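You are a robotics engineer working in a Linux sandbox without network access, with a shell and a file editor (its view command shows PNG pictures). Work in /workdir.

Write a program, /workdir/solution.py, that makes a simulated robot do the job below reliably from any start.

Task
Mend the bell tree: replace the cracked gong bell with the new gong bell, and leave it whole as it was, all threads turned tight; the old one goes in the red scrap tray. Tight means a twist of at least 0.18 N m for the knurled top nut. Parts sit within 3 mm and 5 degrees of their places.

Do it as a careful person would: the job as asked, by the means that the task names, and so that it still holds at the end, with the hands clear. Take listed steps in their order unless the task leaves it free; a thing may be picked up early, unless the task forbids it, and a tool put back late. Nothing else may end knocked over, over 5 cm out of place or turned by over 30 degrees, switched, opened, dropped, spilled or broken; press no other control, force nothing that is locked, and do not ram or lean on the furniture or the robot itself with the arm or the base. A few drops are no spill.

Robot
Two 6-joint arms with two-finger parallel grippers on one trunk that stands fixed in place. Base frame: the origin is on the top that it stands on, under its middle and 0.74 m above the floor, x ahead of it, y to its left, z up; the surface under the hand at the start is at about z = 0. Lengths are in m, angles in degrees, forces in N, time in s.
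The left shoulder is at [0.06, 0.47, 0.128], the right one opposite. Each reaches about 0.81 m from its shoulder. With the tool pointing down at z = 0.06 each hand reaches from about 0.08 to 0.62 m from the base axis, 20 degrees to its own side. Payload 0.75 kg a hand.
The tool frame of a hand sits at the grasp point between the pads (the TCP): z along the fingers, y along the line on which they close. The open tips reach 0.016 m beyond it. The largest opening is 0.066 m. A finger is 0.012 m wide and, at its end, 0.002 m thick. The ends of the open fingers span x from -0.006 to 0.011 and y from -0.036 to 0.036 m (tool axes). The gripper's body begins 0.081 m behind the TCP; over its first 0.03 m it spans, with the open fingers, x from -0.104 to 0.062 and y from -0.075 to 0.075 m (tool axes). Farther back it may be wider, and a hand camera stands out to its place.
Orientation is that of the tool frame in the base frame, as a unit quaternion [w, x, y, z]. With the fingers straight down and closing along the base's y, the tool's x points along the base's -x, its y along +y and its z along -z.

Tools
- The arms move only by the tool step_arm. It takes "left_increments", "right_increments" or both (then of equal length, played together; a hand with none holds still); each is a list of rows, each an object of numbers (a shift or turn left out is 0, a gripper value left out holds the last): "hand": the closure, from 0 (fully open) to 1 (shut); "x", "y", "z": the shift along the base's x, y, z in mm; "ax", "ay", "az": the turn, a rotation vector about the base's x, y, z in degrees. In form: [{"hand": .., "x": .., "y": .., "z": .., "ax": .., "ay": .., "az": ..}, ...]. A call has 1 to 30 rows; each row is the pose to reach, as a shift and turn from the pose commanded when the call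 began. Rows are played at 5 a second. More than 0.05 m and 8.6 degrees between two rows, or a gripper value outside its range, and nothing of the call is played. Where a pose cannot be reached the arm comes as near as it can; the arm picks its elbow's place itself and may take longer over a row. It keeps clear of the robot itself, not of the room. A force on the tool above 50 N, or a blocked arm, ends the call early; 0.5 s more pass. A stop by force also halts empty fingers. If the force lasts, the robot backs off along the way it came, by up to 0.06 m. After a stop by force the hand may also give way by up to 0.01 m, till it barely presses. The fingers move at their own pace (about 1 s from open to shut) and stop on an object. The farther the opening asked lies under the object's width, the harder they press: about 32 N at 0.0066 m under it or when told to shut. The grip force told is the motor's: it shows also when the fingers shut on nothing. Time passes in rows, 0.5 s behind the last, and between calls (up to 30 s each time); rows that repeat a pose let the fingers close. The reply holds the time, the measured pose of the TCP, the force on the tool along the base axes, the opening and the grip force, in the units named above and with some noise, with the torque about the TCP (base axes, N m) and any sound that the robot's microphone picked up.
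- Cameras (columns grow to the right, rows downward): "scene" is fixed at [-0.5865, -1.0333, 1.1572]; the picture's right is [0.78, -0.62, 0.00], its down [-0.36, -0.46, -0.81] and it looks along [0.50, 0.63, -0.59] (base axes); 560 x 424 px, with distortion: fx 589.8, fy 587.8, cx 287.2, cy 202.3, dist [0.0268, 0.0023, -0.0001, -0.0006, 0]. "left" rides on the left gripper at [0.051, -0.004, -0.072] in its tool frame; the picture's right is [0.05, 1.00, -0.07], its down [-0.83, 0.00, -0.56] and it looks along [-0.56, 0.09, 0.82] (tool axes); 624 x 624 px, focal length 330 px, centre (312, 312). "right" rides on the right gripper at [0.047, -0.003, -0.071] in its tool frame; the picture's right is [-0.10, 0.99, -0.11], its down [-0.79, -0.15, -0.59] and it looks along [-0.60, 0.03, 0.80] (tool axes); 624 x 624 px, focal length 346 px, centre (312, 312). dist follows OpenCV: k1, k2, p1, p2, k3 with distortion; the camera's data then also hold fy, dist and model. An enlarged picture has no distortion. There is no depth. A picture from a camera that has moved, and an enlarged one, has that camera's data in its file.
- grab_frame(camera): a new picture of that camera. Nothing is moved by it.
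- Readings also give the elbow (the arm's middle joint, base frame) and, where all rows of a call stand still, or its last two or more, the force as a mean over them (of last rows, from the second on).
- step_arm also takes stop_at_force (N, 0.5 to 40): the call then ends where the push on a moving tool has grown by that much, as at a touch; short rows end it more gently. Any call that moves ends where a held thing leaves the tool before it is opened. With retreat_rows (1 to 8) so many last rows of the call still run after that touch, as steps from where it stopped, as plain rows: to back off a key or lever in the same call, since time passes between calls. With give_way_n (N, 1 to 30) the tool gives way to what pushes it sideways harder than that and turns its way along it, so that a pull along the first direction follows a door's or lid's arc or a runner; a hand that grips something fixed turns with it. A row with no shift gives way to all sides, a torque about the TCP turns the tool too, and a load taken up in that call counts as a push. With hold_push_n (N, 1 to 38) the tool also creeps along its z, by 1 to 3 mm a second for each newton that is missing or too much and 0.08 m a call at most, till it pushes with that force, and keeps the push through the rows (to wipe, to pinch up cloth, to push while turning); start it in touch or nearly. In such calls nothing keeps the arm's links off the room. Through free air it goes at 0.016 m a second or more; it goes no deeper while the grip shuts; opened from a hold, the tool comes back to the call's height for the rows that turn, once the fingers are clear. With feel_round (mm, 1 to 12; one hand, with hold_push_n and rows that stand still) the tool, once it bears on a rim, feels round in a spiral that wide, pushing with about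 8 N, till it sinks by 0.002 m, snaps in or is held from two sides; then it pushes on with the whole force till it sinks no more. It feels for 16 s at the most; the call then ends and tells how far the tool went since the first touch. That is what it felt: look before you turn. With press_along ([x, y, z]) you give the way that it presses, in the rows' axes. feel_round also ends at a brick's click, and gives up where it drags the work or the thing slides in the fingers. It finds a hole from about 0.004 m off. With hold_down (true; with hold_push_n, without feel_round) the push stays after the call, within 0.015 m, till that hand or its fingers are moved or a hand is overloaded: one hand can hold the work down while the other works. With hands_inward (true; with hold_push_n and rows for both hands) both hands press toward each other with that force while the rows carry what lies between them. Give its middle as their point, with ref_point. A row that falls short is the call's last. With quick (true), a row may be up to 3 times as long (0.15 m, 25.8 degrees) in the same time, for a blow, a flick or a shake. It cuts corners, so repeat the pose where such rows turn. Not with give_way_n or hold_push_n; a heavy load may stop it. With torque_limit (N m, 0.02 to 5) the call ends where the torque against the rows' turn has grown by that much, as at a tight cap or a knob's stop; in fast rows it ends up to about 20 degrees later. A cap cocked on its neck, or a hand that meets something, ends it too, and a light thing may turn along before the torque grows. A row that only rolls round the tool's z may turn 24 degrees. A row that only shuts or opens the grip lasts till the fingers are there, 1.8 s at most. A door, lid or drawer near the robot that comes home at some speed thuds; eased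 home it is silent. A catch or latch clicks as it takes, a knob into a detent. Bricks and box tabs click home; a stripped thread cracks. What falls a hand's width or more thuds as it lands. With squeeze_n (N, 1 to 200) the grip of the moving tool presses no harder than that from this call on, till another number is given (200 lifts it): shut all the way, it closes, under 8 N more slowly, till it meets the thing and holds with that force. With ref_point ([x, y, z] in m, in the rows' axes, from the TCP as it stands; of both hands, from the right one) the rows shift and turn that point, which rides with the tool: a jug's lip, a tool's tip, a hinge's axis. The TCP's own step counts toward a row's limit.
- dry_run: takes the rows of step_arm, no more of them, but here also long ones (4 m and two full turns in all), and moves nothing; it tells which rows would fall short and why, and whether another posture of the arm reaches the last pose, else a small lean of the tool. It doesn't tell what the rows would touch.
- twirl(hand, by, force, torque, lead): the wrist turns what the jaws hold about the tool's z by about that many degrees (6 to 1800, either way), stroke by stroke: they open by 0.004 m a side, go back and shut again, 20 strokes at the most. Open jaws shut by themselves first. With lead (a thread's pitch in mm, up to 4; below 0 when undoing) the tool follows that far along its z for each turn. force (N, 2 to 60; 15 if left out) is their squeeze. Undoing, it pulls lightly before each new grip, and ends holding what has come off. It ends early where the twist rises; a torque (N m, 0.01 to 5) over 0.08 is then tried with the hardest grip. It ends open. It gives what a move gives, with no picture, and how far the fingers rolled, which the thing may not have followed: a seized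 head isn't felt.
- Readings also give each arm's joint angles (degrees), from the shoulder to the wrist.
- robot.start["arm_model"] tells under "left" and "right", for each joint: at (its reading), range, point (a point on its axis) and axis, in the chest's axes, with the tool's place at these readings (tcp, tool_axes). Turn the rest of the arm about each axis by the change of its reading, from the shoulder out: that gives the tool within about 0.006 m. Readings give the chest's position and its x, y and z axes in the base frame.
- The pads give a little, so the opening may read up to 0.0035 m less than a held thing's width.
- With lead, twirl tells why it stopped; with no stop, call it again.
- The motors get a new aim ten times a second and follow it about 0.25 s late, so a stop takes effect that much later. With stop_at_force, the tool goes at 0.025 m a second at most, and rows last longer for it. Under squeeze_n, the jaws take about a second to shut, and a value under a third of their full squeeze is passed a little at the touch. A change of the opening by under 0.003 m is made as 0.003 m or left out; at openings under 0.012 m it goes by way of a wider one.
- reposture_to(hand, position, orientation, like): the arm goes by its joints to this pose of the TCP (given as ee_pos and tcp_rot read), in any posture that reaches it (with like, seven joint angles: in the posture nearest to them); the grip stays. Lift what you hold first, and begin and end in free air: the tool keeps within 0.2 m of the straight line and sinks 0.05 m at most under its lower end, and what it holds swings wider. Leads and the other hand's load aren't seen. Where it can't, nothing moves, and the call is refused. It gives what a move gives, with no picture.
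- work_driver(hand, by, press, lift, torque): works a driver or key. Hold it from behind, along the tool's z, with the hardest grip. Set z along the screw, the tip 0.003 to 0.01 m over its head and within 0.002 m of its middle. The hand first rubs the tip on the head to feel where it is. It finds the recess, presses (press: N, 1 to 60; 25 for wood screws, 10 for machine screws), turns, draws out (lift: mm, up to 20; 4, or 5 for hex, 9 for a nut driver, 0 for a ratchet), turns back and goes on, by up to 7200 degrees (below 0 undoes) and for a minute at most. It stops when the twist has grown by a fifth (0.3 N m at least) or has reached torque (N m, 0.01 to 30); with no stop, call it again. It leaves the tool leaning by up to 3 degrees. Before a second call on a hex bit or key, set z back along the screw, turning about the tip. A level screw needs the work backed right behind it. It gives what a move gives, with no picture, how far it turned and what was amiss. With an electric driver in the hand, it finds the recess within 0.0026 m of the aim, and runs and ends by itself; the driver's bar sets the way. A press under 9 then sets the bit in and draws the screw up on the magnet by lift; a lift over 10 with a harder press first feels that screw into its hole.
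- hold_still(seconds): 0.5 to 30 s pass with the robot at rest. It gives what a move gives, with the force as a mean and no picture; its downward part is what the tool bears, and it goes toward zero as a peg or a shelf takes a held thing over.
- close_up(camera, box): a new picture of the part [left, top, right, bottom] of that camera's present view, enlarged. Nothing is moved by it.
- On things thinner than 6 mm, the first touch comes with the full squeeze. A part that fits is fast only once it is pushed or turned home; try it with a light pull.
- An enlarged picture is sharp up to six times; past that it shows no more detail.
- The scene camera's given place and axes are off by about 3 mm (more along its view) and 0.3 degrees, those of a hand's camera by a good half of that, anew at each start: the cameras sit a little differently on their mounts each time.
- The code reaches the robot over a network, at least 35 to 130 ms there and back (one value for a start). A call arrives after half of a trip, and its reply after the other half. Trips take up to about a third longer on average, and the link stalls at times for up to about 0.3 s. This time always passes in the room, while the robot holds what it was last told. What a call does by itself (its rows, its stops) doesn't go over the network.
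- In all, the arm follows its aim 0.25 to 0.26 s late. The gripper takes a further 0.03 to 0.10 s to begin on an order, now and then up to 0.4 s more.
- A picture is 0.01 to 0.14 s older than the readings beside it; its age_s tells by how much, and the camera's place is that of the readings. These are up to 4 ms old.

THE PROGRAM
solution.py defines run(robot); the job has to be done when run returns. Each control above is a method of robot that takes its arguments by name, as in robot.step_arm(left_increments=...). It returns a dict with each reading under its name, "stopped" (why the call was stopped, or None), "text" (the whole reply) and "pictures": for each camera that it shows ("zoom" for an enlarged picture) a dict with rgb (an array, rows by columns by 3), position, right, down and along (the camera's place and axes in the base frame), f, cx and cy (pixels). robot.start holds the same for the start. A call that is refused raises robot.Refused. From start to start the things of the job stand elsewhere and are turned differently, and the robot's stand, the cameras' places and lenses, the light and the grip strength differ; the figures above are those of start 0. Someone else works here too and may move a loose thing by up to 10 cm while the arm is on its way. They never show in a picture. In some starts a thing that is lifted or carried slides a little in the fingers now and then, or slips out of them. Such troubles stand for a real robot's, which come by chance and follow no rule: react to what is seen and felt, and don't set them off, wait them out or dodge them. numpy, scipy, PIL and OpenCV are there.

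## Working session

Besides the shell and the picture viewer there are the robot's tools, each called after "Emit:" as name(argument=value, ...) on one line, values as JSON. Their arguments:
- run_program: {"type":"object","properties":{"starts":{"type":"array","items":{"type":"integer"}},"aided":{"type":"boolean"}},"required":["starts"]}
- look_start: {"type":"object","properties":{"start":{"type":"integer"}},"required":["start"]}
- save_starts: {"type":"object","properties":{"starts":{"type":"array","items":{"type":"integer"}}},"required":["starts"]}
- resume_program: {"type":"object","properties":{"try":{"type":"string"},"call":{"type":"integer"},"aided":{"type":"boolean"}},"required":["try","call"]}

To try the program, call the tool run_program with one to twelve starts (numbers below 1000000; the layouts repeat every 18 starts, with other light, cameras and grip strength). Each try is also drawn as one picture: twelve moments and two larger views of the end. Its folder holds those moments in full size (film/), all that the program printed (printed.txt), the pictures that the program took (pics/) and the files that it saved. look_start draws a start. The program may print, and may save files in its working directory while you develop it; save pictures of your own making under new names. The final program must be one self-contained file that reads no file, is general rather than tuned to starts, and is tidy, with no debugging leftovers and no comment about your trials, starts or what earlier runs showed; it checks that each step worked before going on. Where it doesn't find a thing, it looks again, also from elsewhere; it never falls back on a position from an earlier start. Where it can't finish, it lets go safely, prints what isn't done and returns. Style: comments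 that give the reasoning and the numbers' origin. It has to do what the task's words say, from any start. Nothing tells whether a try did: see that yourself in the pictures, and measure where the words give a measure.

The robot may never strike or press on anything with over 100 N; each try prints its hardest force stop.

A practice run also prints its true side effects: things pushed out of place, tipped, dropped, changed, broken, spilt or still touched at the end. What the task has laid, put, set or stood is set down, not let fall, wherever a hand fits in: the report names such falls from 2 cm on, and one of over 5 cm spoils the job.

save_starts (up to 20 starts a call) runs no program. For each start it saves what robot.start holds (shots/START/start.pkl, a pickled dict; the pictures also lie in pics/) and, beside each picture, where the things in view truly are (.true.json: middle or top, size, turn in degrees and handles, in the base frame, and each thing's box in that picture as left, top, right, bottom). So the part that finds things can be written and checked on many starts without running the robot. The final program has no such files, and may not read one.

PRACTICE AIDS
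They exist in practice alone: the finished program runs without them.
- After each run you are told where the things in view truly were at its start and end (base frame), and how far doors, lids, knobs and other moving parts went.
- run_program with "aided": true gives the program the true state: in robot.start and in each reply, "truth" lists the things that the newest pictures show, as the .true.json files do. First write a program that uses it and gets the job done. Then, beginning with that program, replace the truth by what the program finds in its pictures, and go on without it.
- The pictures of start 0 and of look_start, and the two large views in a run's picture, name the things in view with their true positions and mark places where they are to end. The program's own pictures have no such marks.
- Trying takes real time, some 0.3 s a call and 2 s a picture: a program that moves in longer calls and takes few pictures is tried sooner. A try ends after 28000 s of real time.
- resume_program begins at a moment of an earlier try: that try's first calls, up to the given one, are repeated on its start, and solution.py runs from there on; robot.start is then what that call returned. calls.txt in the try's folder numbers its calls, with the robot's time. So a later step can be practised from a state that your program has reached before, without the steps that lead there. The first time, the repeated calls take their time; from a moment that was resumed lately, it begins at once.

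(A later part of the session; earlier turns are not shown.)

```bash
cd /workdir && cat dev/core.py
```

```text
"""Mends the bell tree: nut off, upper bells off, cracked bell to the red tray, new bell on, all back, nut tight.

Every part is a turned shape, so one picture gives its place and lean once its outline is laid on the picture's edges.
The joint readings are some degrees off, so each arm first calibrates itself on the tree, which is known to stand
upright. A bell's bore clears the rod by less than 1 mm, so the held part and the tree are measured in one picture
just before they meet, which cancels what error is left. Lengths are in m unless marked as mm.
"""
import copy

import cv2
import numpy as np
from scipy.interpolate import PchipInterpolator
from scipy.optimize import least_squares
from scipy.spatial.transform import Rotation

MM = 0.001
UP = np.array([0.0, 0.0, 1.0])
norm = np.linalg.norm


class Trouble(Exception):
    """A step did not work and cannot be put right."""


class Missed(Trouble):
    """A part is not where it should be. It has to be looked for and taken anew."""


def unit(v):
    return v / norm(v, axis=-1, keepdims=True)


def flat(v):
    """Length as seen from above."""
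    return norm(np.asarray(v)[..., :2], axis=-1)


def turn(rotvec):
    return cv2.Rodrigues(np.asarray(rotvec, float))[0]


def turn_between(a, b):
    """Rotation vector (base axes) that takes orientation a to orientation b."""
    return Rotation.from_matrix(b @ a.T).as_rotvec()


def axes_about(axis):
    """Any orthonormal frame whose z is the given axis."""
    x = unit(np.cross([0, 1, 0] if abs(axis[1]) < 0.9 else [0, 0, 1], axis))
    return np.c_[x, np.cross(axis, x), axis]


def ring(r, z, angle):
    return np.stack(np.broadcast_arrays(r * np.cos(angle), r * np.sin(angle), z), -1)


# ---------------------------------------------------------------------------------------------------------- Shapes
# An outline is a profile of (radius, height) pairs and a list of the circles that show as lines on it. All are in
# mm, traced from hand camera pictures of a tree of middle size. The size of the tree at hand is measured as a factor.

EDGE, GROOVE = 0, 1
NUT = ([(12.65, 0), (12.65, 13.4), (7.8, 15.5), (5.95, 18.4), (8.8, 23.2), (8.8, 27.1), (3.9, 33), (1.45, 38.7)],
       [(12.65, 0, EDGE), (12.65, 13.4, EDGE), (1.45, 38.7, EDGE)])
FOOT = ([(61.2, 0), (62.7, 3.2), (62.7, 13), (61.2, 16.3), (52, 18), (49.1, 23)], [])
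ROD = ([(3.9, 20), (3.9, 187.3), (2.85, 189)], [(2.85, 189, EDGE)])
# Heights over the table: the rod's tip, and the nut's underside when it is right down and, give or take 2 mm, when it
# leaves the thread.
ROD_TIP, NUT_DOWN, NUT_FREE = 189 * MM, 179 * MM, 186.4 * MM
# The height on the tree that a picture fixes best, whatever the error in its lean: the middle of the bells.
WAIST = 120 * MM


def bell(size):
    """Outline of a bell, from the largest (0) to the smallest (4). They differ only in how far the dome flares."""
    hub, flare = 9.7, 43.3 - 5.78 * size
    dome = [(1, 0), (0.981, 5), (0.901, 9), (0.767, 13), (0.598, 16), (0.383, 18.5), (0, 21.1)]
    dome = PchipInterpolator(range(7), dome)(np.linspace(0, 6, 13)) * [flare, 1] + [hub, 0]
    return (np.r_[dome, [(hub, 33.4), (9.4, 33.8)]],
            [(hub + flare, 0, EDGE), (9.4, 33.8, EDGE), (4.35, 33.8, EDGE),
             (hub + 0.986 * flare, 3.8, GROOVE), (hub + 0.935 * flare, 7.46, GROOVE)])


class Shape:
    """Outlines stacked on one axis, given as pairs of outline and height."""

    def __init__(self, stack):
        profiles = [np.array(profile) * MM + [0, z] for (profile, _), z in stack]
        self.circles = [(r * MM, h * MM + z, kind) for (_, circles), z in stack for r, h, kind in circles]
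        ends = np.ravel([profile[[0, -1], 1] for profile in profiles])
        self.top = ends.max()
        self.z = np.unique(np.r_[np.arange(ends.min(), self.top, 1.5 * MM), ends])
        self.r = np.max([np.interp(self.z, profile[:, 1], profile[:, 0], 0, 0) for profile in profiles], axis=0)
        # The skin as rows of radius, height and slope of the normal. A corner counts with every slope it spans.
        skin = []
        for profile in profiles:
            sides = np.diff(profile, axis=0)
            slopes = np.arctan2(-sides[:, 0], sides[:, 1])
            for corner, side, slope, following in zip(profile, sides, slopes, np.r_[slopes[1:], slopes[-1]]):
                skin += [(*(corner + t * side), slope) for t in np.linspace(0, 1, int(norm(side) / (0.3 * MM)) + 2)]
                skin += [(*(corner + side), angle) for angle in np.arange(slope, following, 0.004)]
        self.skin = np.array(skin)

    def contour(self, eye, step):
        """Points of the lines that show from `eye`, about `step` apart, with their tangents and kinds."""
        # The silhouette runs where the line of sight is square to the skin's normal.
        r, z, slope = self.skin.T
        cosine = (r - np.tan(slope) * (eye[2] - z)) / max(flat(eye), 1e-6)
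        grazed = np.abs(cosine) < 1
        angle = np.arctan2(eye[1], eye[0]) + np.outer([1, -1], np.arccos(cosine[grazed])).ravel()
        r, z, slope = np.tile(self.skin[grazed], (2, 1)).T
        points, normals = ring(r, z, angle), ring(np.cos(slope), np.sin(slope), angle)
        keep = np.unique(np.round(points / step), axis=0, return_index=True)[1]
        lines = [(points[keep], np.cross(normals, eye - points)[keep], np.full(len(keep), EDGE))]
        for r, z, kind in self.circles:
            angle = np.linspace(0, 2 * np.pi, max(8, int(2 * np.pi * r / step)), endpoint=False)
            lines.append((ring(r, z, angle), ring(1, 0, angle + np.pi / 2), np.full(len(angle), kind)))
        points, tangents, kinds = map(np.concatenate, zip(*lines))
        shown = ~self.hides(points, eye)
        return points[shown], unit(tangents[shown]), kinds[shown]

    def hides(self, points, eye):
        """For each point, whether the line from it to the eye passes through the shape."""
        t = (self.z - points[:, 2:]) / (eye[2] - points[:, 2:] + 1e-9)
        x, y = (points[:, [i]] + t * (eye[i] - points[:, [i]]) for i in (0, 1))
        return ((t > 1e-4) & (t < 1) & (np.hypot(x, y) < self.r - 0.3 * MM)).any(1)


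class Body:
    """A shape at a place: the middle of its underside, its axis and its size.

    After a fit, `match` is the share of its outline that lies on clear edges and `shown` the share that is in view.
    """

    def __init__(self, shape, origin, axis=UP, scale=1.0):
        self.shape, self.origin, self.axis = shape, np.array(origin, float), np.array(axis, float)
        self.scale, self.match, self.shown = scale, 0.0, 0.0

    def moved(self, p, R=np.eye(3)):
        return Body(self.shape, p + R @ self.origin, R @ self.axis, self.scale)

    def seen_from(self, p, R):
        """The body in the frame that has this pose."""
        return self.moved(-R.T @ p, R.T)

    def hull(self, margin=0.0):
        r, z = self.shape.r[:, None] * self.scale + margin, self.shape.z[:, None] * self.scale
        return self.origin + ring(r, z, np.arange(32) * np.pi / 16).reshape(-1, 3) @ axes_about(self.axis).T

    def at(self, height):
        return self.origin + self.axis * self.scale * height

    def footing(self):
        """The point of the ground under a part, whether it stands or lies: below its thick end, at its lowest level."""
        return np.r_[self.at(7 * MM)[:2], self.hull()[:, 2].min()]

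    def stands(self):
        return self.axis[2] > 0.9


# -------------------------------------------------------------------------------------------------------- Pictures

OPENING = 0.066
# Corners of a finger as its own camera sees it, in tool axes with y counted from the pad's face: a point up the outer
# edge, the three corners of the tip, and a point up the pad's far edge. Triangulated from pictures at several openings.
FINGER = MM * np.array([[13.12, 10.29, -3.29], [9.14, 1.42, 16.71], [9.14, -0.1, 16.71], [-0.62, -0.24, 16.46],
                        [-9.69, 2.29, -8.54]])
# The middle of the pads' last centimetre, which is what holds a bell's hub.
PAD = MM * np.array([3.5, 0, 11.5])


class View:
    """A hand camera's picture, with the camera's place `c`, its axes `R` and a mask of the pixels that count."""

    def __init__(self, picture):
        self.c = np.array(picture['position'], float)
        self.R = Rotation.from_matrix([picture['right'], picture['down'], picture['along']]).as_matrix()
        self.f = picture['f']
        self.mid = np.array([picture['cx'], picture['cy']]) - 0.5
        self.rgb = cv2.GaussianBlur(np.array(picture['rgb'], 'f4'), (0, 0), 0.7)
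        self.free = np.pad(np.ones(np.array(self.rgb.shape[:2]) - 8, 'u1'), 4)
        self.q = self.clarity = None

    def px(self, points):
        d = (points - self.c) @ self.R.T
        return self.mid + self.f * d[..., :2] / np.maximum(d[..., 2:], 1e-3)

    def ray(self, uv):
        return unit(np.r_[(np.asarray(uv, float) - self.mid) / self.f, 1] @ self.R)

    def on_level(self, uv, z):
        d = self.ray(uv)
        return self.c + d * (z - self.c[2]) / min(d[2], -1e-3)

    def sample(self, uv, image=None):
        uv = uv.astype('f4')
        return cv2.remap(self.rgb if image is None else image, uv[..., 0], uv[..., 1], cv2.INTER_LINEAR,
                         borderMode=cv2.BORDER_REPLICATE)

    def shows(self, uv):
        uv = np.clip(np.round(uv), 0, np.array(self.free.shape[::-1]) - 1).astype(int)
        return self.free[uv[..., 1], uv[..., 0]] > 0

    def colours(self):
        """The picture relative to the grey of the table, which takes out the camera's cast and exposure."""
        rgb = cv2.GaussianBlur(self.rgb, (0, 0), 1.2) + 1
        pixels = rgb[self.free > 0][::7]
        grey = pixels[(np.ptp(pixels, axis=1) < 0.3 * pixels.max(1)) & (pixels.max(1) > 50)]
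        return rgb / np.median(grey if len(grey) > 100 else pixels, axis=0)

    def unshaded(self):
        """The view with all pixels equally bright, so that shadows and grooves make no edges."""
        view = copy.copy(self)
        view.rgb = 500 * (self.rgb + 5) / (self.rgb + 5).sum(2, keepdims=True)
        return view

    def blank(self, points):
        cv2.fillPoly(self.free, [np.round(self.px(points)).astype('i4')], 0)

    def without(self, *bodies):
        view = copy.copy(self)
        view.free = self.free.copy()
        for body in bodies:
            outline = np.clip(np.round(self.px(body.hull(1.5 * MM))), -9999, 9999).astype('i4')
            cv2.fillConvexPoly(view.free, cv2.convexHull(outline), 0)
        return view


def edges(view, body, reach):
    """Looks for the body's outline in a picture, about `reach` pixels to either side of where it is expected.

    For a point every 5 pixels it gives the way across the line, how far along that the edge is, and how clear.
    """
    F = axes_about(body.axis)
    eye = F.T @ (view.c - body.origin) / body.scale
    step = max(0.4 * MM, 5 * norm(eye - UP * body.shape.top * 0.7) / view.f)
    points, tangents, kinds = body.shape.contour(eye, step)
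    points = body.origin + body.scale * points @ F.T
    seen = view.shows(view.px(points))
    if seen.sum() < 10:
        return None
    points, tangents, kinds = points[seen], tangents[seen], kinds[seen]
    uv = view.px(points)
    along = unit(view.px(points + 1e-4 * tangents @ F.T) - uv)
    across = along[:, ::-1] * [-1, 1]
    k = np.arange(-np.ceil(2 * reach) - 2, np.ceil(2 * reach) + 2.1, 0.5)
    line = uv[:, None] + k[:, None] * across[:, None]
    rgb = np.mean([view.sample(line + a * along[:, None]) for a in (-2, -1, 0, 1, 2)], axis=0)
    # An edge is a step in colour over 2 pixels, a groove a dark line 4 pixels wide. Both count against the brightness.
    grey = rgb.sum(2)
    groove = np.maximum(0, np.minimum(grey[:, 8:], grey[:, :-8]) - grey[:, 4:-4])
    g = np.where(kinds[:, None] == GROOVE, groove, norm(rgb[:, 6:-2] - rgb[:, 2:-6], axis=2))
    g /= rgb.mean((1, 2))[:, None] + 20
    k, before, here, after = k[5:-5], g[:, :-2], g[:, 1:-1], g[:, 2:]
    # A contrast of 0.15 stands well above the grain and counts as half clear.
    clear = ((here >= after) & (here > before)) * here ** 2 / (here ** 2 + 0.15 ** 2)
    best = np.arange(len(uv)), (clear * (1 + here) * np.exp(-0.5 * (k / reach) ** 2)).argmax(1)
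    vertex = (after - before)[best] / ((2 * here - before - after)[best] + 1e-9)
    return dict(points=points, kinds=kinds, uv=uv, across=across, gap=k[best[1]] + 0.25 * np.clip(vertex, -1, 1),
                clear=clear[best], shown=seen.mean())


# Reaches in pixels for the rounds of a fit: the coarse ones catch the outline, the fine ones settle it.
COARSE, FINE = (12, 9, 6, 4), (3, 2, 1.5, 1.2)
FIXED = 1e-5


def fit(view, body, reaches, shift, lean, pivot):
    """Moves a body until its outline lies on the picture's edges.

    `shift` and `lean` (radians) tell how far off the given place may be; it leans about the height `pivot`.
    """
    prior = np.r_[np.broadcast_to(shift, 3), lean, lean]
    F = axes_about(body.axis)
    x = np.zeros(5)
    now = body.moved(0)
    for reach in reaches:
        found = edges(view, now, reach)
        if not found:
            return body.moved(0)
        points, gap = found['points'], found['gap']
        lever = points - now.at(pivot)
        motions = [*np.eye(3), np.cross(F[:, 1], lever), np.cross(-F[:, 0], lever)]
        A = np.array([((view.px(points + 1e-5 * m) - found['uv']) * found['across']).sum(1) for m in motions]).T / 1e-5
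        dx = np.zeros(5)
        # Edges that do not agree with the rest lose their weight. Neighbours err alike, so four count as one.
        for width in np.geomspace(reach, max(0.5, reach / 4), 5):
            w = found['clear'] / (1 + ((gap - A @ dx) / width) ** 2) ** 2 / 4
            dx = np.linalg.solve((A.T * w) @ A + np.diag(prior ** -2.0), (A.T * w) @ gap - x / prior ** 2)
        x += dx
        axis = unit(body.axis + F[:, :2] @ x[3:])
        now = Body(body.shape, body.at(pivot) + x[:3] - axis * body.scale * pivot, axis, body.scale)
        now.match = float(np.mean(found['clear'] * np.exp(-0.5 * (1.5 * (gap - A @ dx) / reach) ** 2)))
        now.shown = found['shown']
    return now


def best_of(bodies):
    return max(bodies, key=lambda body: body.match, default=None)


def best_fit(view, guesses, **freedom):
    """The best fit from any of the guesses. Each is also caught by colour alone, in case a shadow draws it off."""
    return best_of(fit(view, fit(first, guess, COARSE, **freedom), FINE, **freedom)
                   for first in (view, view.unshaded()) for guess in guesses)


def slide(view, body, span):
    """Slides the body's outline over the picture, up to `span` pixels each way, to where most edges run along it."""
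    found = edges(view, body, 1)
    if not found:
        return body
    image = cv2.GaussianBlur(np.log(view.rgb + 20), (0, 0), 1.0)
    gx, gy = cv2.Sobel(image, cv2.CV_32F, 1, 0) / 4, cv2.Sobel(image, cv2.CV_32F, 0, 1) / 4
    total = (gx ** 2 + gy ** 2).sum(2) + 0.1 ** 2
    ways = np.round(np.arctan2(*found['across'].T[::-1]) / (np.pi / 8)).astype(int) % 8
< truncated lines 316-446 >
...g += [unit(b - a)] * count
        points, along = np.r_[points, np.multiply(points, [1, -1, 1])], np.r_[along, np.multiply(along, [-1, 1, -1])]
        view.c, view.R = self.mount, self.mount_axes
        stiffness = (2 * MM) ** -2  # the given place is good to about 2 mm
        for reach in (16, 12, 8, 5, 3, 2):
            uv = view.px(points)
            outward = unit(view.px(points + 1e-4 * along) - uv)[:, ::-1] * [-1, 1]
            k = np.arange(-2 * reach, 2 * reach + 0.1, 0.5)
            grey = view.sample(uv[:, None] + k[:, None] * outward[:, None]).mean(2)
            rise, k = grey[:, 2:] - grey[:, :-2], k[1:-1]
            best = (rise / (grey[:, :-2] + 10) * np.exp(-0.5 * (k / reach) ** 2)).argmax(1)
            near = np.maximum(rise, 0) ** 2 * (np.abs(k - k[best, None]) < 2.6) + 1e-9
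            gap, steep = (near * k).sum(1) / near.sum(1), near.max(1)
            A = np.array([((view.px(points - 1e-5 * e) - uv) * outward).sum(1) for e in np.eye(3)]).T / 1e-5
            dx = np.zeros(3)
            for width in (reach, reach / 2, reach / 3):
                w = steep / (steep + 25) / (1 + ((gap - A @ dx) / width) ** 2) ** 2
                dx = np.linalg.solve((A.T * w) @ A + stiffness * np.eye(3),
                                     (A.T * w) @ gap - stiffness * (view.c - self.mount))
            view.c = view.c + dx
        return view.c

    # Where the arm is

    def chain(self, q):
        """The tool's pose at these joint angles, and each joint's place and axis."""
        R, t, points, axes = np.eye(3), np.zeros(3), [], []
        for point, axis, angle in zip(self.points, self.axes, q - self.rest):
            points.append(R @ point + t)
            axes.append(R @ axis)
            R = R @ turn(axis * angle)
            t = points[-1] - R @ point
        return R @ self.tcp + t, R @ self.tool, np.array(points), np.array(axes)

    def solve(self, p, R, q):
        """Joint readings near q at which the tool truly has this pose, and by how much they miss it."""
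        for _ in range(60):
            p1, R1, points, axes = self.chain(q + self.offsets)
            error = np.r_[p - p1, 0.2 * turn_between(R1, R)]  # a turn counts at the hand's length
            if norm(error) < 1e-5:
                break
            J = np.r_[np.cross(axes, p1 - points).T, 0.2 * axes.T]
            dq = np.linalg.solve(J.T @ J + 1e-5 * np.eye(6), J.T @ error)
            q = np.clip(q + dq / max(1, np.abs(dq).max() / 0.3), *self.limits.T)
        return q, norm(error)

    def take(self, reply):
        """Takes in a reply. Its joint angles, rounded to 0.1 degrees, are refined by the tool's and elbow's places."""
        self.reply = reply
        q = coarse = np.radians(self.read('joint angles'))[JOINTS] * self.signs
        R = Rotation.from_quat(np.roll(self.read('tcp_rot'), -1)).as_matrix()
        for _ in range(2):
            p1, R1, points, axes = self.chain(q)
            elbow = np.cross(axes, points[2] - points).T * [1, 1, 0, 0, 0, 0]
            A = np.r_[np.cross(axes, p1 - points).T / 1e-4, axes.T / 2e-3, elbow / 2e-4, np.eye(6) / 1e-3]
            b = np.r_[(self.read('ee_pos') - p1) / 1e-4, turn_between(R1, R) / 2e-3,
                      (self.read('elbow') - points[2]) / 2e-4, (coarse - q) / 1e-3]
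            q = q + np.linalg.lstsq(A, b, rcond=None)[0]
        self.q = q

    def read(self, name):
        return np.array(self.reply[f'{self.side}_{name}'])

    def pose(self, q=None):
        return self.chain((self.q if q is None else q) + self.offsets)[:2]

    def rolled(self):
        return np.degrees(self.q[5])

    def held_tilt(self):
        """The tilt of the hand at which the held part is upright."""
        return np.degrees(np.arctan2(*-self.held.axis[[0, 2]]))

    def force(self):
        return self.reply.get(f'{self.side}_mean force', self.read('ft_force'))

    def torques(self):
        """What the readings of force and torque come to in each joint."""
        _, _, points, axes = self.chain(self.q)
        return np.cross(axes, points[4] - points) @ self.force() + axes @ self.read('wrist_torque')

    def band(self, q):
        """Middle and half width of the band in which the motors' aim can lead the joints without moving them.

        The torques (N m) are what the readings show in free air. Those of the shoulder grow with its load.
        """
        out = flat(self.chain(q)[2][4] - self.shoulder)
        return -SOFTNESS * [0, 1.35 * out, 0.12, 0, 0, 0], SOFTNESS * [0.09, 3.5 * out, 0.78, 0.06, 0.2, 0.02]

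    # Poses

    def facing(self, p, tilt=0.0, roll=0.0):
        """Tool orientation at p: camera toward the shoulder, fingers down and leaning away from it by `tilt`."""
        azimuth = np.arctan2(*(p - self.shoulder)[1::-1])
        down = np.diag([-1.0, 1, -1])
        return turn(UP * azimuth) @ turn([0, -np.radians(tilt), 0]) @ down @ turn(UP * np.radians(roll))

    def tilt_for(self, *points, stretch=0.575):
        """Least tilt that keeps the wrist within `stretch` of the shoulder at these points, so the elbow stays bent."""
        length = norm(self.tcp - self.points[4])
        for tilt in range(60):
            if all(norm(p - length * self.facing(p, tilt)[:, 2] - self.shoulder) <= stretch for p in points):
                break
        return tilt

    def beside(self, p, back=0.0, side=0.0, up=0.0):
        """A point given as seen from the shoulder: short of p, to its left, above it."""
        out = unit((p - self.shoulder) * [1, 1, 0])
        return p - back * out + side * np.cross(UP, out) + up * UP

    def line(self, p, R, step=0.025, q=None):
        """Joint readings along the straight way to a pose, in steps that stay well within a row's limits."""
        q = self.q if q is None else q
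        p0, R0 = self.pose(q)
        rotvec = turn_between(R0, R)
        count = int(np.ceil(max(norm(p - p0) / step, norm(rotvec) / np.radians(6), 1)))
        path = []
        for t in np.arange(1, count + 1) / count:
            q, miss = self.solve(p0 + t * (p - p0), turn(t * rotvec) @ R0, q)
            if miss > 0.02:
                raise Trouble(f'the {self.side} arm cannot reach {np.round(p, 2)}')
            path.append(q)
        return path

    # Moving

    def rows(self, rows, **options):
        self.take(self.robot.step_arm(**{f'{self.side}_increments': rows}, **options))
        # The torques tell where the aim now stands. Beyond the friction band they grow three times as fast.
        middle, width = self.band(self.q)
        lead = -SOFTNESS * self.torques() - middle
        self.lead = middle + lead / 3 + np.clip(lead, -width, width) * 2 / 3
        if self.held and self.read('gripper_width') < 0.012:  # no part is thinner than 18 mm where it is held
            self.held = None
            raise Missed('a part left the fingers')
        if 'passed its limit' in (self.reply['stopped'] or ''):
            raise Trouble(f'the {self.side} hand ran into something')
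        return self.reply

    def aim(self, aims, opening=None):
        """Plays joint aims as rows, in as many calls as it takes. False if a call was stopped."""
        last = self.q + self.lead
        aims = [*np.linspace(last, aims[0], int(np.abs(aims[0] - last).sum() / np.radians(4)) + 2)[1:-1], *aims]
        for batch in np.array_split(aims, (len(aims) + 22) // 23):  # 23 rows stay under half a turn
            p0, R0 = self.chain(last - SAG)[:2]
            rows = []
            for last in batch:
                p, R = self.chain(last - SAG)[:2]
                row = np.r_[(p - p0) / MM, np.degrees(turn_between(R0, R))]
                rows.append(dict(zip(('x', 'y', 'z', 'ax', 'ay', 'az'), row.tolist())))
            if opening is not None:
                rows[0]['hand'] = 1 - opening / OPENING
            if self.rows(rows)['stopped']:
                return False
        return True

    def play(self, path, wait=2, opening=None):
        """Takes the joints along a path. Each aim runs ahead by the joint's friction, so that the joint arrives."""
        aims, last, way = [], self.q, np.zeros(6)
        for q in path:
            way = np.clip(way + (q - last) / np.radians(0.02), -1, 1)
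            middle, width = self.band(q)
            aims.append(q + middle + way * width)
            last = q
        if self.aim(aims + aims[-1:] * wait, opening):
            # A joint that has moved, on purpose or not, rests at its band's edge. That is surer than the torques.
            dragged = np.sign(self.q - last) * (np.abs(self.q - last) > np.radians([0.04, 0.04, 0.06, 0.1, 0.06, 0.2]))
            self.lead = middle + np.where(way == 0, dragged, way) * width

    def move(self, p, R=None, step=0.025, **options):
        self.play(self.line(p, self.pose()[1] if R is None else R, step), **options)

    def settle(self, p, R, point, across):
        """Corrects the pose until this point of the tool is within `across` of its place, and 1 mm in height.

        A move of all joints scatters by half a millimetre, so the last of it is left to the base and the wrist,
        which have the least friction. The demands ease with each try.
        """
        for slack in np.linspace(1, 2, 12):
            p1, R1, points, axes = self.chain(self.q + self.offsets)
            if self.force()[2] > TOUCH:  # the fingertips stand on something: stay above it
                p = np.r_[p[:2], max(p[2], p1[2] + 1.5 * MM)]
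            error = p + R @ point - p1 - R1 @ point
            levers = np.cross(axes, p1 + R1 @ point - points)[[0, 4], :2]
            dq = np.linalg.pinv(levers.T, 0.1) @ error[:2]
            dq *= np.abs(dq) * norm(levers, axis=1) > across * slack
            if abs(error[2]) > MM * slack or norm(turn_between(R1, R) - axes[4] * dq[1]) > np.radians(0.7) * slack:
                self.move(p, R)
            elif dq.any():
                self.play([self.q + [dq[0], 0, 0, 0, dq[1], 0]])
            else:
                return

    def roll(self, to=None, push=0.0, wait=2):
        """Rolls the hand about what it holds, to this angle of the last joint, and pushes down with this force.

        4 N from the side would tip the tree. So the push is shared out among the joints as a force, not a shift,
        and the held part is kept in its place by the base and the wrist, which have the least friction.
        """
        p, R, points, axes = self.chain(self.q + self.offsets)
        point = self.held.origin if self.held else np.zeros(3)
        levers = np.cross(axes, p + R @ point - points)
        first = self.q + self.band(self.q)[0] - push * SOFTNESS * levers[:, 2]
        by = 0 if to is None else np.radians(to) - self.q[5]
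        aims = []
        for angle in np.linspace(0, by, int(abs(by) / np.radians(7.5)) + 2):
            base, wrist = np.linalg.solve(levers[[0, 4], :2].T, R[:2] @ (point - turn(UP * angle) @ point))
            aims.append(first + [base, 0, 0, 0, wrist, angle])
        self.aim(aims + aims[-1:] * wait)

    def grip(self, opening):
        """Moves the fingers with the joints slack, so that the arm neither shoves a part nor springs off it."""
        self.play([self.q], wait=4, opening=opening)
        self.rows([{'hand': 1 - opening / OPENING}] * 3)
        return self.read('gripper_width')

    def let_go(self):
        """Opens to 45 mm, which leaves 10 mm on either side of the nut."""
        self.held = None
        self.play([self.q])
        self.grip(0.045)

    def rise_to(self, height):
        """Takes the open hand up, the first 12 mm slowly: a part that clings to a pad then slides off it unlifted."""
        p, R = self.pose()
        path = self.line(p + 12 * MM * UP, R, MM)
        self.play(path + self.line(np.r_[p[:2], height], R, 0.015, path[-1]))

    # The camera

    def look(self):
        """A new view, placed by the calibration, with the fingers masked out."""
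        view = View(self.robot.grab_frame(camera=self.side)['pictures'][self.side])
        R = view.R.T @ self.mount_axes
        view.q = self.solve(view.c - R @ self.mount, R, self.q - self.offsets)[0] + self.offsets
        view.c, view.R, view.clarity = self.eye, self.camera_axes, self.clarity
        outer, *tip, inner = FINGER + [0, self.read('gripper_width') / 2, 0]
        # The fingers' edges are drawn on beyond the picture's border, and the mask is 0.7 mm wider all round.
        knuckle, root = tip[0] + 1.6 * (outer - tip[0]), tip[2] + 2.6 * (inner - tip[2])
        outline = np.array([knuckle + [0, 0.1, 0], knuckle, *tip, root, root + [-0.03, 0.1, 0]])
        outline += 0.7 * MM * np.array([[1, 1, 1, 1, -1, -1, 0], [0, 0, 0, -1, -1, -1, 0], [0, 0, 1, 1, 1, 0, 0]]).T
        for mirror in (1, -1):
            view.blank(outline * [1, mirror, 1])
        return self.place(view)

    def enlarge(self, view, point):
        """The third of the present view that lies round a point, taken anew at full size."""
        side = len(view.free) // 3
        left, top = np.clip(view.px(point) - side / 2, 0, 2 * side).astype(int).tolist()
        reply = self.robot.close_up(camera=self.side, box=[left, top, left + side, top + side])
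        detail = View(reply['pictures']['zoom'])
        detail.c, detail.R = view.c, view.R
        detail.free &= view.free[top:top + side, left:left + side].repeat(3, 0).repeat(3, 1)
        return detail

    def place(self, view):
        p, R = self.pose(view.q)
        view.c, view.R = p + R @ self.eye, self.camera_axes @ R.T
        return view

    def correct(self, errors):
        """Applies a calibration. The camera turns about the pads, so that the fingers stay where they were seen."""
        Q = turn(errors[6:9])
        self.offsets = errors[:6]
        self.eye = PAD + Q @ (self.finger_eye - PAD) + errors[9:]
        self.camera_axes = self.mount_axes @ Q.T


def calibrate(arms, tree):
    """Corrects the arms so that all their sightings show one upright tree. Gives that tree and each sighting's misfit.

    A misfit counts in units of what one picture tells: 0.3 mm across, 0.7 mm in depth and 0.003 radians in lean.
    """
    def misfit(x):
        rows = [[(x[3] - 1) / 0.04], x[4:]]
        for arm, errors in zip(arms, x[4:].reshape(-1, 12)):
            arm.correct(errors * ERRORS)
            for view, seen in arm.sightings:
                arm.place(view)
                waist = seen.at(WAIST) * x[3] / seen.scale
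                off = view.R @ (x[:3] + x[3] * WAIST * UP - view.c) - waist
                rows += [off @ axes_about(unit(waist)) / MM / [0.3, 0.3, 0.7], (seen.axis @ view.R)[:2] / 0.003]
        return np.concatenate(rows)

    x = least_squares(misfit, np.r_[tree.origin[:2], 0, 1, np.zeros(12 * len(arms))], x_scale='jac').x
    x = least_squares(misfit, x, loss='soft_l1', f_scale=2, x_scale='jac').x
    return Body(tree.shape, x[:3], UP, x[3]), np.abs(misfit(x)[len(x) - 3:].reshape(-1, 5)).max(1)
```

```bash
cd /workdir && sed -n 314,448p dev/core.py
```

```text
    total = (gx ** 2 + gy ** 2).sum(2) + 0.1 ** 2
    ways = np.round(np.arctan2(*found['across'].T[::-1]) / (np.pi / 8)).astype(int) % 8
    size = 2 * span + 1
    score = np.zeros((size, size), 'f4')
    for way in range(8):
        agree = ((gx * np.cos(way * np.pi / 8) + gy * np.sin(way * np.pi / 8)) ** 2).sum(2) / total
        agree = cv2.GaussianBlur(cv2.dilate((agree ** 3 * view.free).astype('f4'), np.ones((3, 3))), (0, 0), 1.5)
        agree = np.pad(agree, span, constant_values=0.05)
        for u, v in np.round(found['uv'][(ways == way) & (found['kinds'] == EDGE)]).astype(int):
            score += agree[v:v + size, u:u + size]
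    v, u = np.unravel_index(score.argmax(), score.shape)
    centre = found['uv'].mean(0)
    Q = turn(np.cross(view.ray(centre), view.ray(centre + [u - span, v - span])))
    return body.moved(view.c - Q @ view.c, Q)


def tints(rgb):
    """Hue (degrees), saturation and brightness."""
    return cv2.cvtColor(rgb.astype('f4'), cv2.COLOR_RGB2HSV).transpose(2, 0, 1)


def disc(radius):
    return cv2.getStructuringElement(cv2.MORPH_ELLIPSE, (2 * int(radius) + 1,) * 2)


def brass_patches(view, radius):
    """Middles of the patches with the hue of brass (about 50 degrees) and at least this radius, largest first."""
    hue, saturation, value = tints(view.colours())
    brass = ((hue > 28) & (hue < 70) & (saturation > 0.35) & (value > 0.15)).astype('u1') * view.free
    brass = cv2.morphologyEx(brass, cv2.MORPH_CLOSE, disc(radius / 2 + 1))
    _, _, stats, centres = cv2.connectedComponentsWithStats(cv2.morphologyEx(brass, cv2.MORPH_OPEN, disc(radius)))
    return [centres[i + 1] for i in np.argsort(-stats[1:, cv2.CC_STAT_AREA])]


class Plan:
    """The table seen from above: each cell's ground, by the vote of the pictures that show it."""

    CELL = 3 * MM
    BARE, RED, GREEN, COLOURED = range(4)

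    def __init__(self, views, tree):
        # It spans all that the hands reach, on a level halfway between the table and the trays' floors.
        x, y = np.arange(-0.1, 0.6, self.CELL), np.arange(-0.6, 0.6, self.CELL)
        self.places = np.stack(np.meshgrid(x, y, tree.origin[2] + 3 * MM, indexing='ij'), -1)[:, :, 0]
        self.votes = sum(self.flatten(view, [tree]) for view in views)

    def flatten(self, view, standing):
        uv = view.px(self.places)
        hue, saturation, value = tints(view.sample(uv, view.colours()))
        # Bare table is grey and even. Its speckles and soft shadows stay under a step of 14 percent.
        step = cv2.morphologyEx(np.log(value + 0.05), cv2.MORPH_GRADIENT, disc(1))
        bare = (saturation < 0.2) & (value > 0.35) & (cv2.dilate(step, disc(1)) < 0.14)
        red = ((hue > 320) | (hue < 16)) & (saturation > 0.3)
        green = (hue > 100) & (hue < 200) & (saturation > 0.2)
        # From lower than 30 degrees, things hide too much of the ground behind them.
        seen = view.without(*standing).shows(uv) & (unit(self.places - view.c)[..., 2] < -0.5)
        return np.where(np.dstack([bare, red, green, saturation > 0.3]), 1, -1) * seen[..., None]

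    def renew(self, view, standing, spot, radius):
        """Takes in a new picture of the ground round a spot. The hand's shadow lies on it, so only colour counts."""
        votes = self.flatten(view, standing)
        votes[..., self.BARE] = np.minimum(self.votes[..., self.BARE], -votes[..., self.COLOURED])
        fresh = (votes[..., self.RED] != 0) & (self.distance(spot) < radius)
        self.votes[fresh] = votes[fresh]

    def distance(self, spot):
        return flat(self.places - spot)

    def room(self, ground):
        """For each cell, how far the ground of this kind reaches all round it."""
        mask = cv2.medianBlur((self.votes[..., ground] > 0).astype('u1'), 3)
        return cv2.distanceTransform(np.pad(mask, 1), cv2.DIST_L2, 5)[1:-1, 1:-1] * self.CELL

    def room_at(self, ground, spot):
        return self.room(ground).flat[self.distance(spot).argmin()]

    def is_tray(self, spot):
        return self.room_at(self.RED, spot) + self.room_at(self.GREEN, spot) > 0

    def best(self, merit):
        return self.places[np.unravel_index(merit.argmax(), merit.shape)].copy()


# ------------------------------------------------------------------------------------------------------------ Arms

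# Of the seven joint readings, the third is a dummy.
JOINTS = [0, 1, 3, 4, 5, 6]
# The joints are springs with friction. From how the joint readings trail their aims: the give per N m, and how far the
# aim stands from the pose that the rows count from.
SOFTNESS = np.radians([1.3, 0.46, 0.52, 2.0, 0.95, 4.0])
SAG = np.radians([0, 0.5, -0.6, 0, 1.2, 0])
# Friction alone shows as up to 5 N in the upward force reading, so more than this is a touch.
TOUCH = 8
# Spread of the errors that the calibration allows for: the six joint readings (the wrist has most of the stated 2 to
# 6 degrees), then the camera's turn and shift on its bracket.
ERRORS = np.r_[np.radians([1.5, 0.4, 0.4, 3, 3, 2, 0.15, 0.15, 0.15]), [0.3 * MM] * 3]
# A sighting that is off by more than this many times its own scatter has been fitted to the wrong edges.
MISFIT = 6


class Arm:
    """One arm and its camera. Poses (p, R) are where the tool truly is, as far as the calibration tells."""

    def __init__(self, robot, side):
        self.robot, self.side = robot, side
        model = robot.start['arm_model'][side]
        chest = np.array(robot.start['chest position'])
        # The arms are mirrored. Here the last joint of both counts clockwise from behind, the way that tightens.
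        self.signs = np.r_[np.ones(5), np.sign(np.dot(model['axis'][-1], model['tool_axes'][2]))]
        self.rest = np.radians(model['at'])[JOINTS] * self.signs
        self.limits = np.radians(model['range'])[JOINTS]
        self.points = np.array(model['point'])[JOINTS] + chest
        self.axes = unit(np.array(model['axis'])[JOINTS]) * self.signs[:, None]
        self.tcp = np.array(model['tcp']) + chest
        self.tool = Rotation.from_matrix(np.array(model['tool_axes']).T).as_matrix()
        self.shoulder = self.points[1]
        self.offsets = np.zeros(6)  # true joint angles less their readings
        self.lead = np.zeros(6)  # the motors' aim less the readings
        self.held = None  # the part in the fingers, as a body in the tool frame
        self.sightings = []  # views of the tree, each with the tree as a body in the camera's frame
        self.clarity = 0.5  # the match that the tree gives in this camera, which goes by its sharpness and light
        self.take(robot.start)
        view = View(robot.start['pictures'][side])
        self.mount, self.mount_axes = self.tool.T @ (view.c - self.tcp), view.R @ self.tool
        self.eye = self.finger_eye = self.find_fingers(view)
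        self.camera_axes = self.mount_axes

    def find_fingers(self, view):
        """The camera's place in the tool frame, from where the edges of the dark, open fingers show."""
        points, along = [], []
        for a, b, count in zip(FINGER, FINGER[1:], (16, 2, 8, 16)):
            points += [a + (b - a) * (i + 1) / (count + 1) + [0, OPENING / 2, 0] for i in range(count)]
            along += [unit(b - a)] * count
        points, along = np.r_[points, np.multiply(points, [1, -1, 1])], np.r_[along, np.multiply(along, [-1, 1, -1])]
        view.c, view.R = self.mount, self.mount_axes
```

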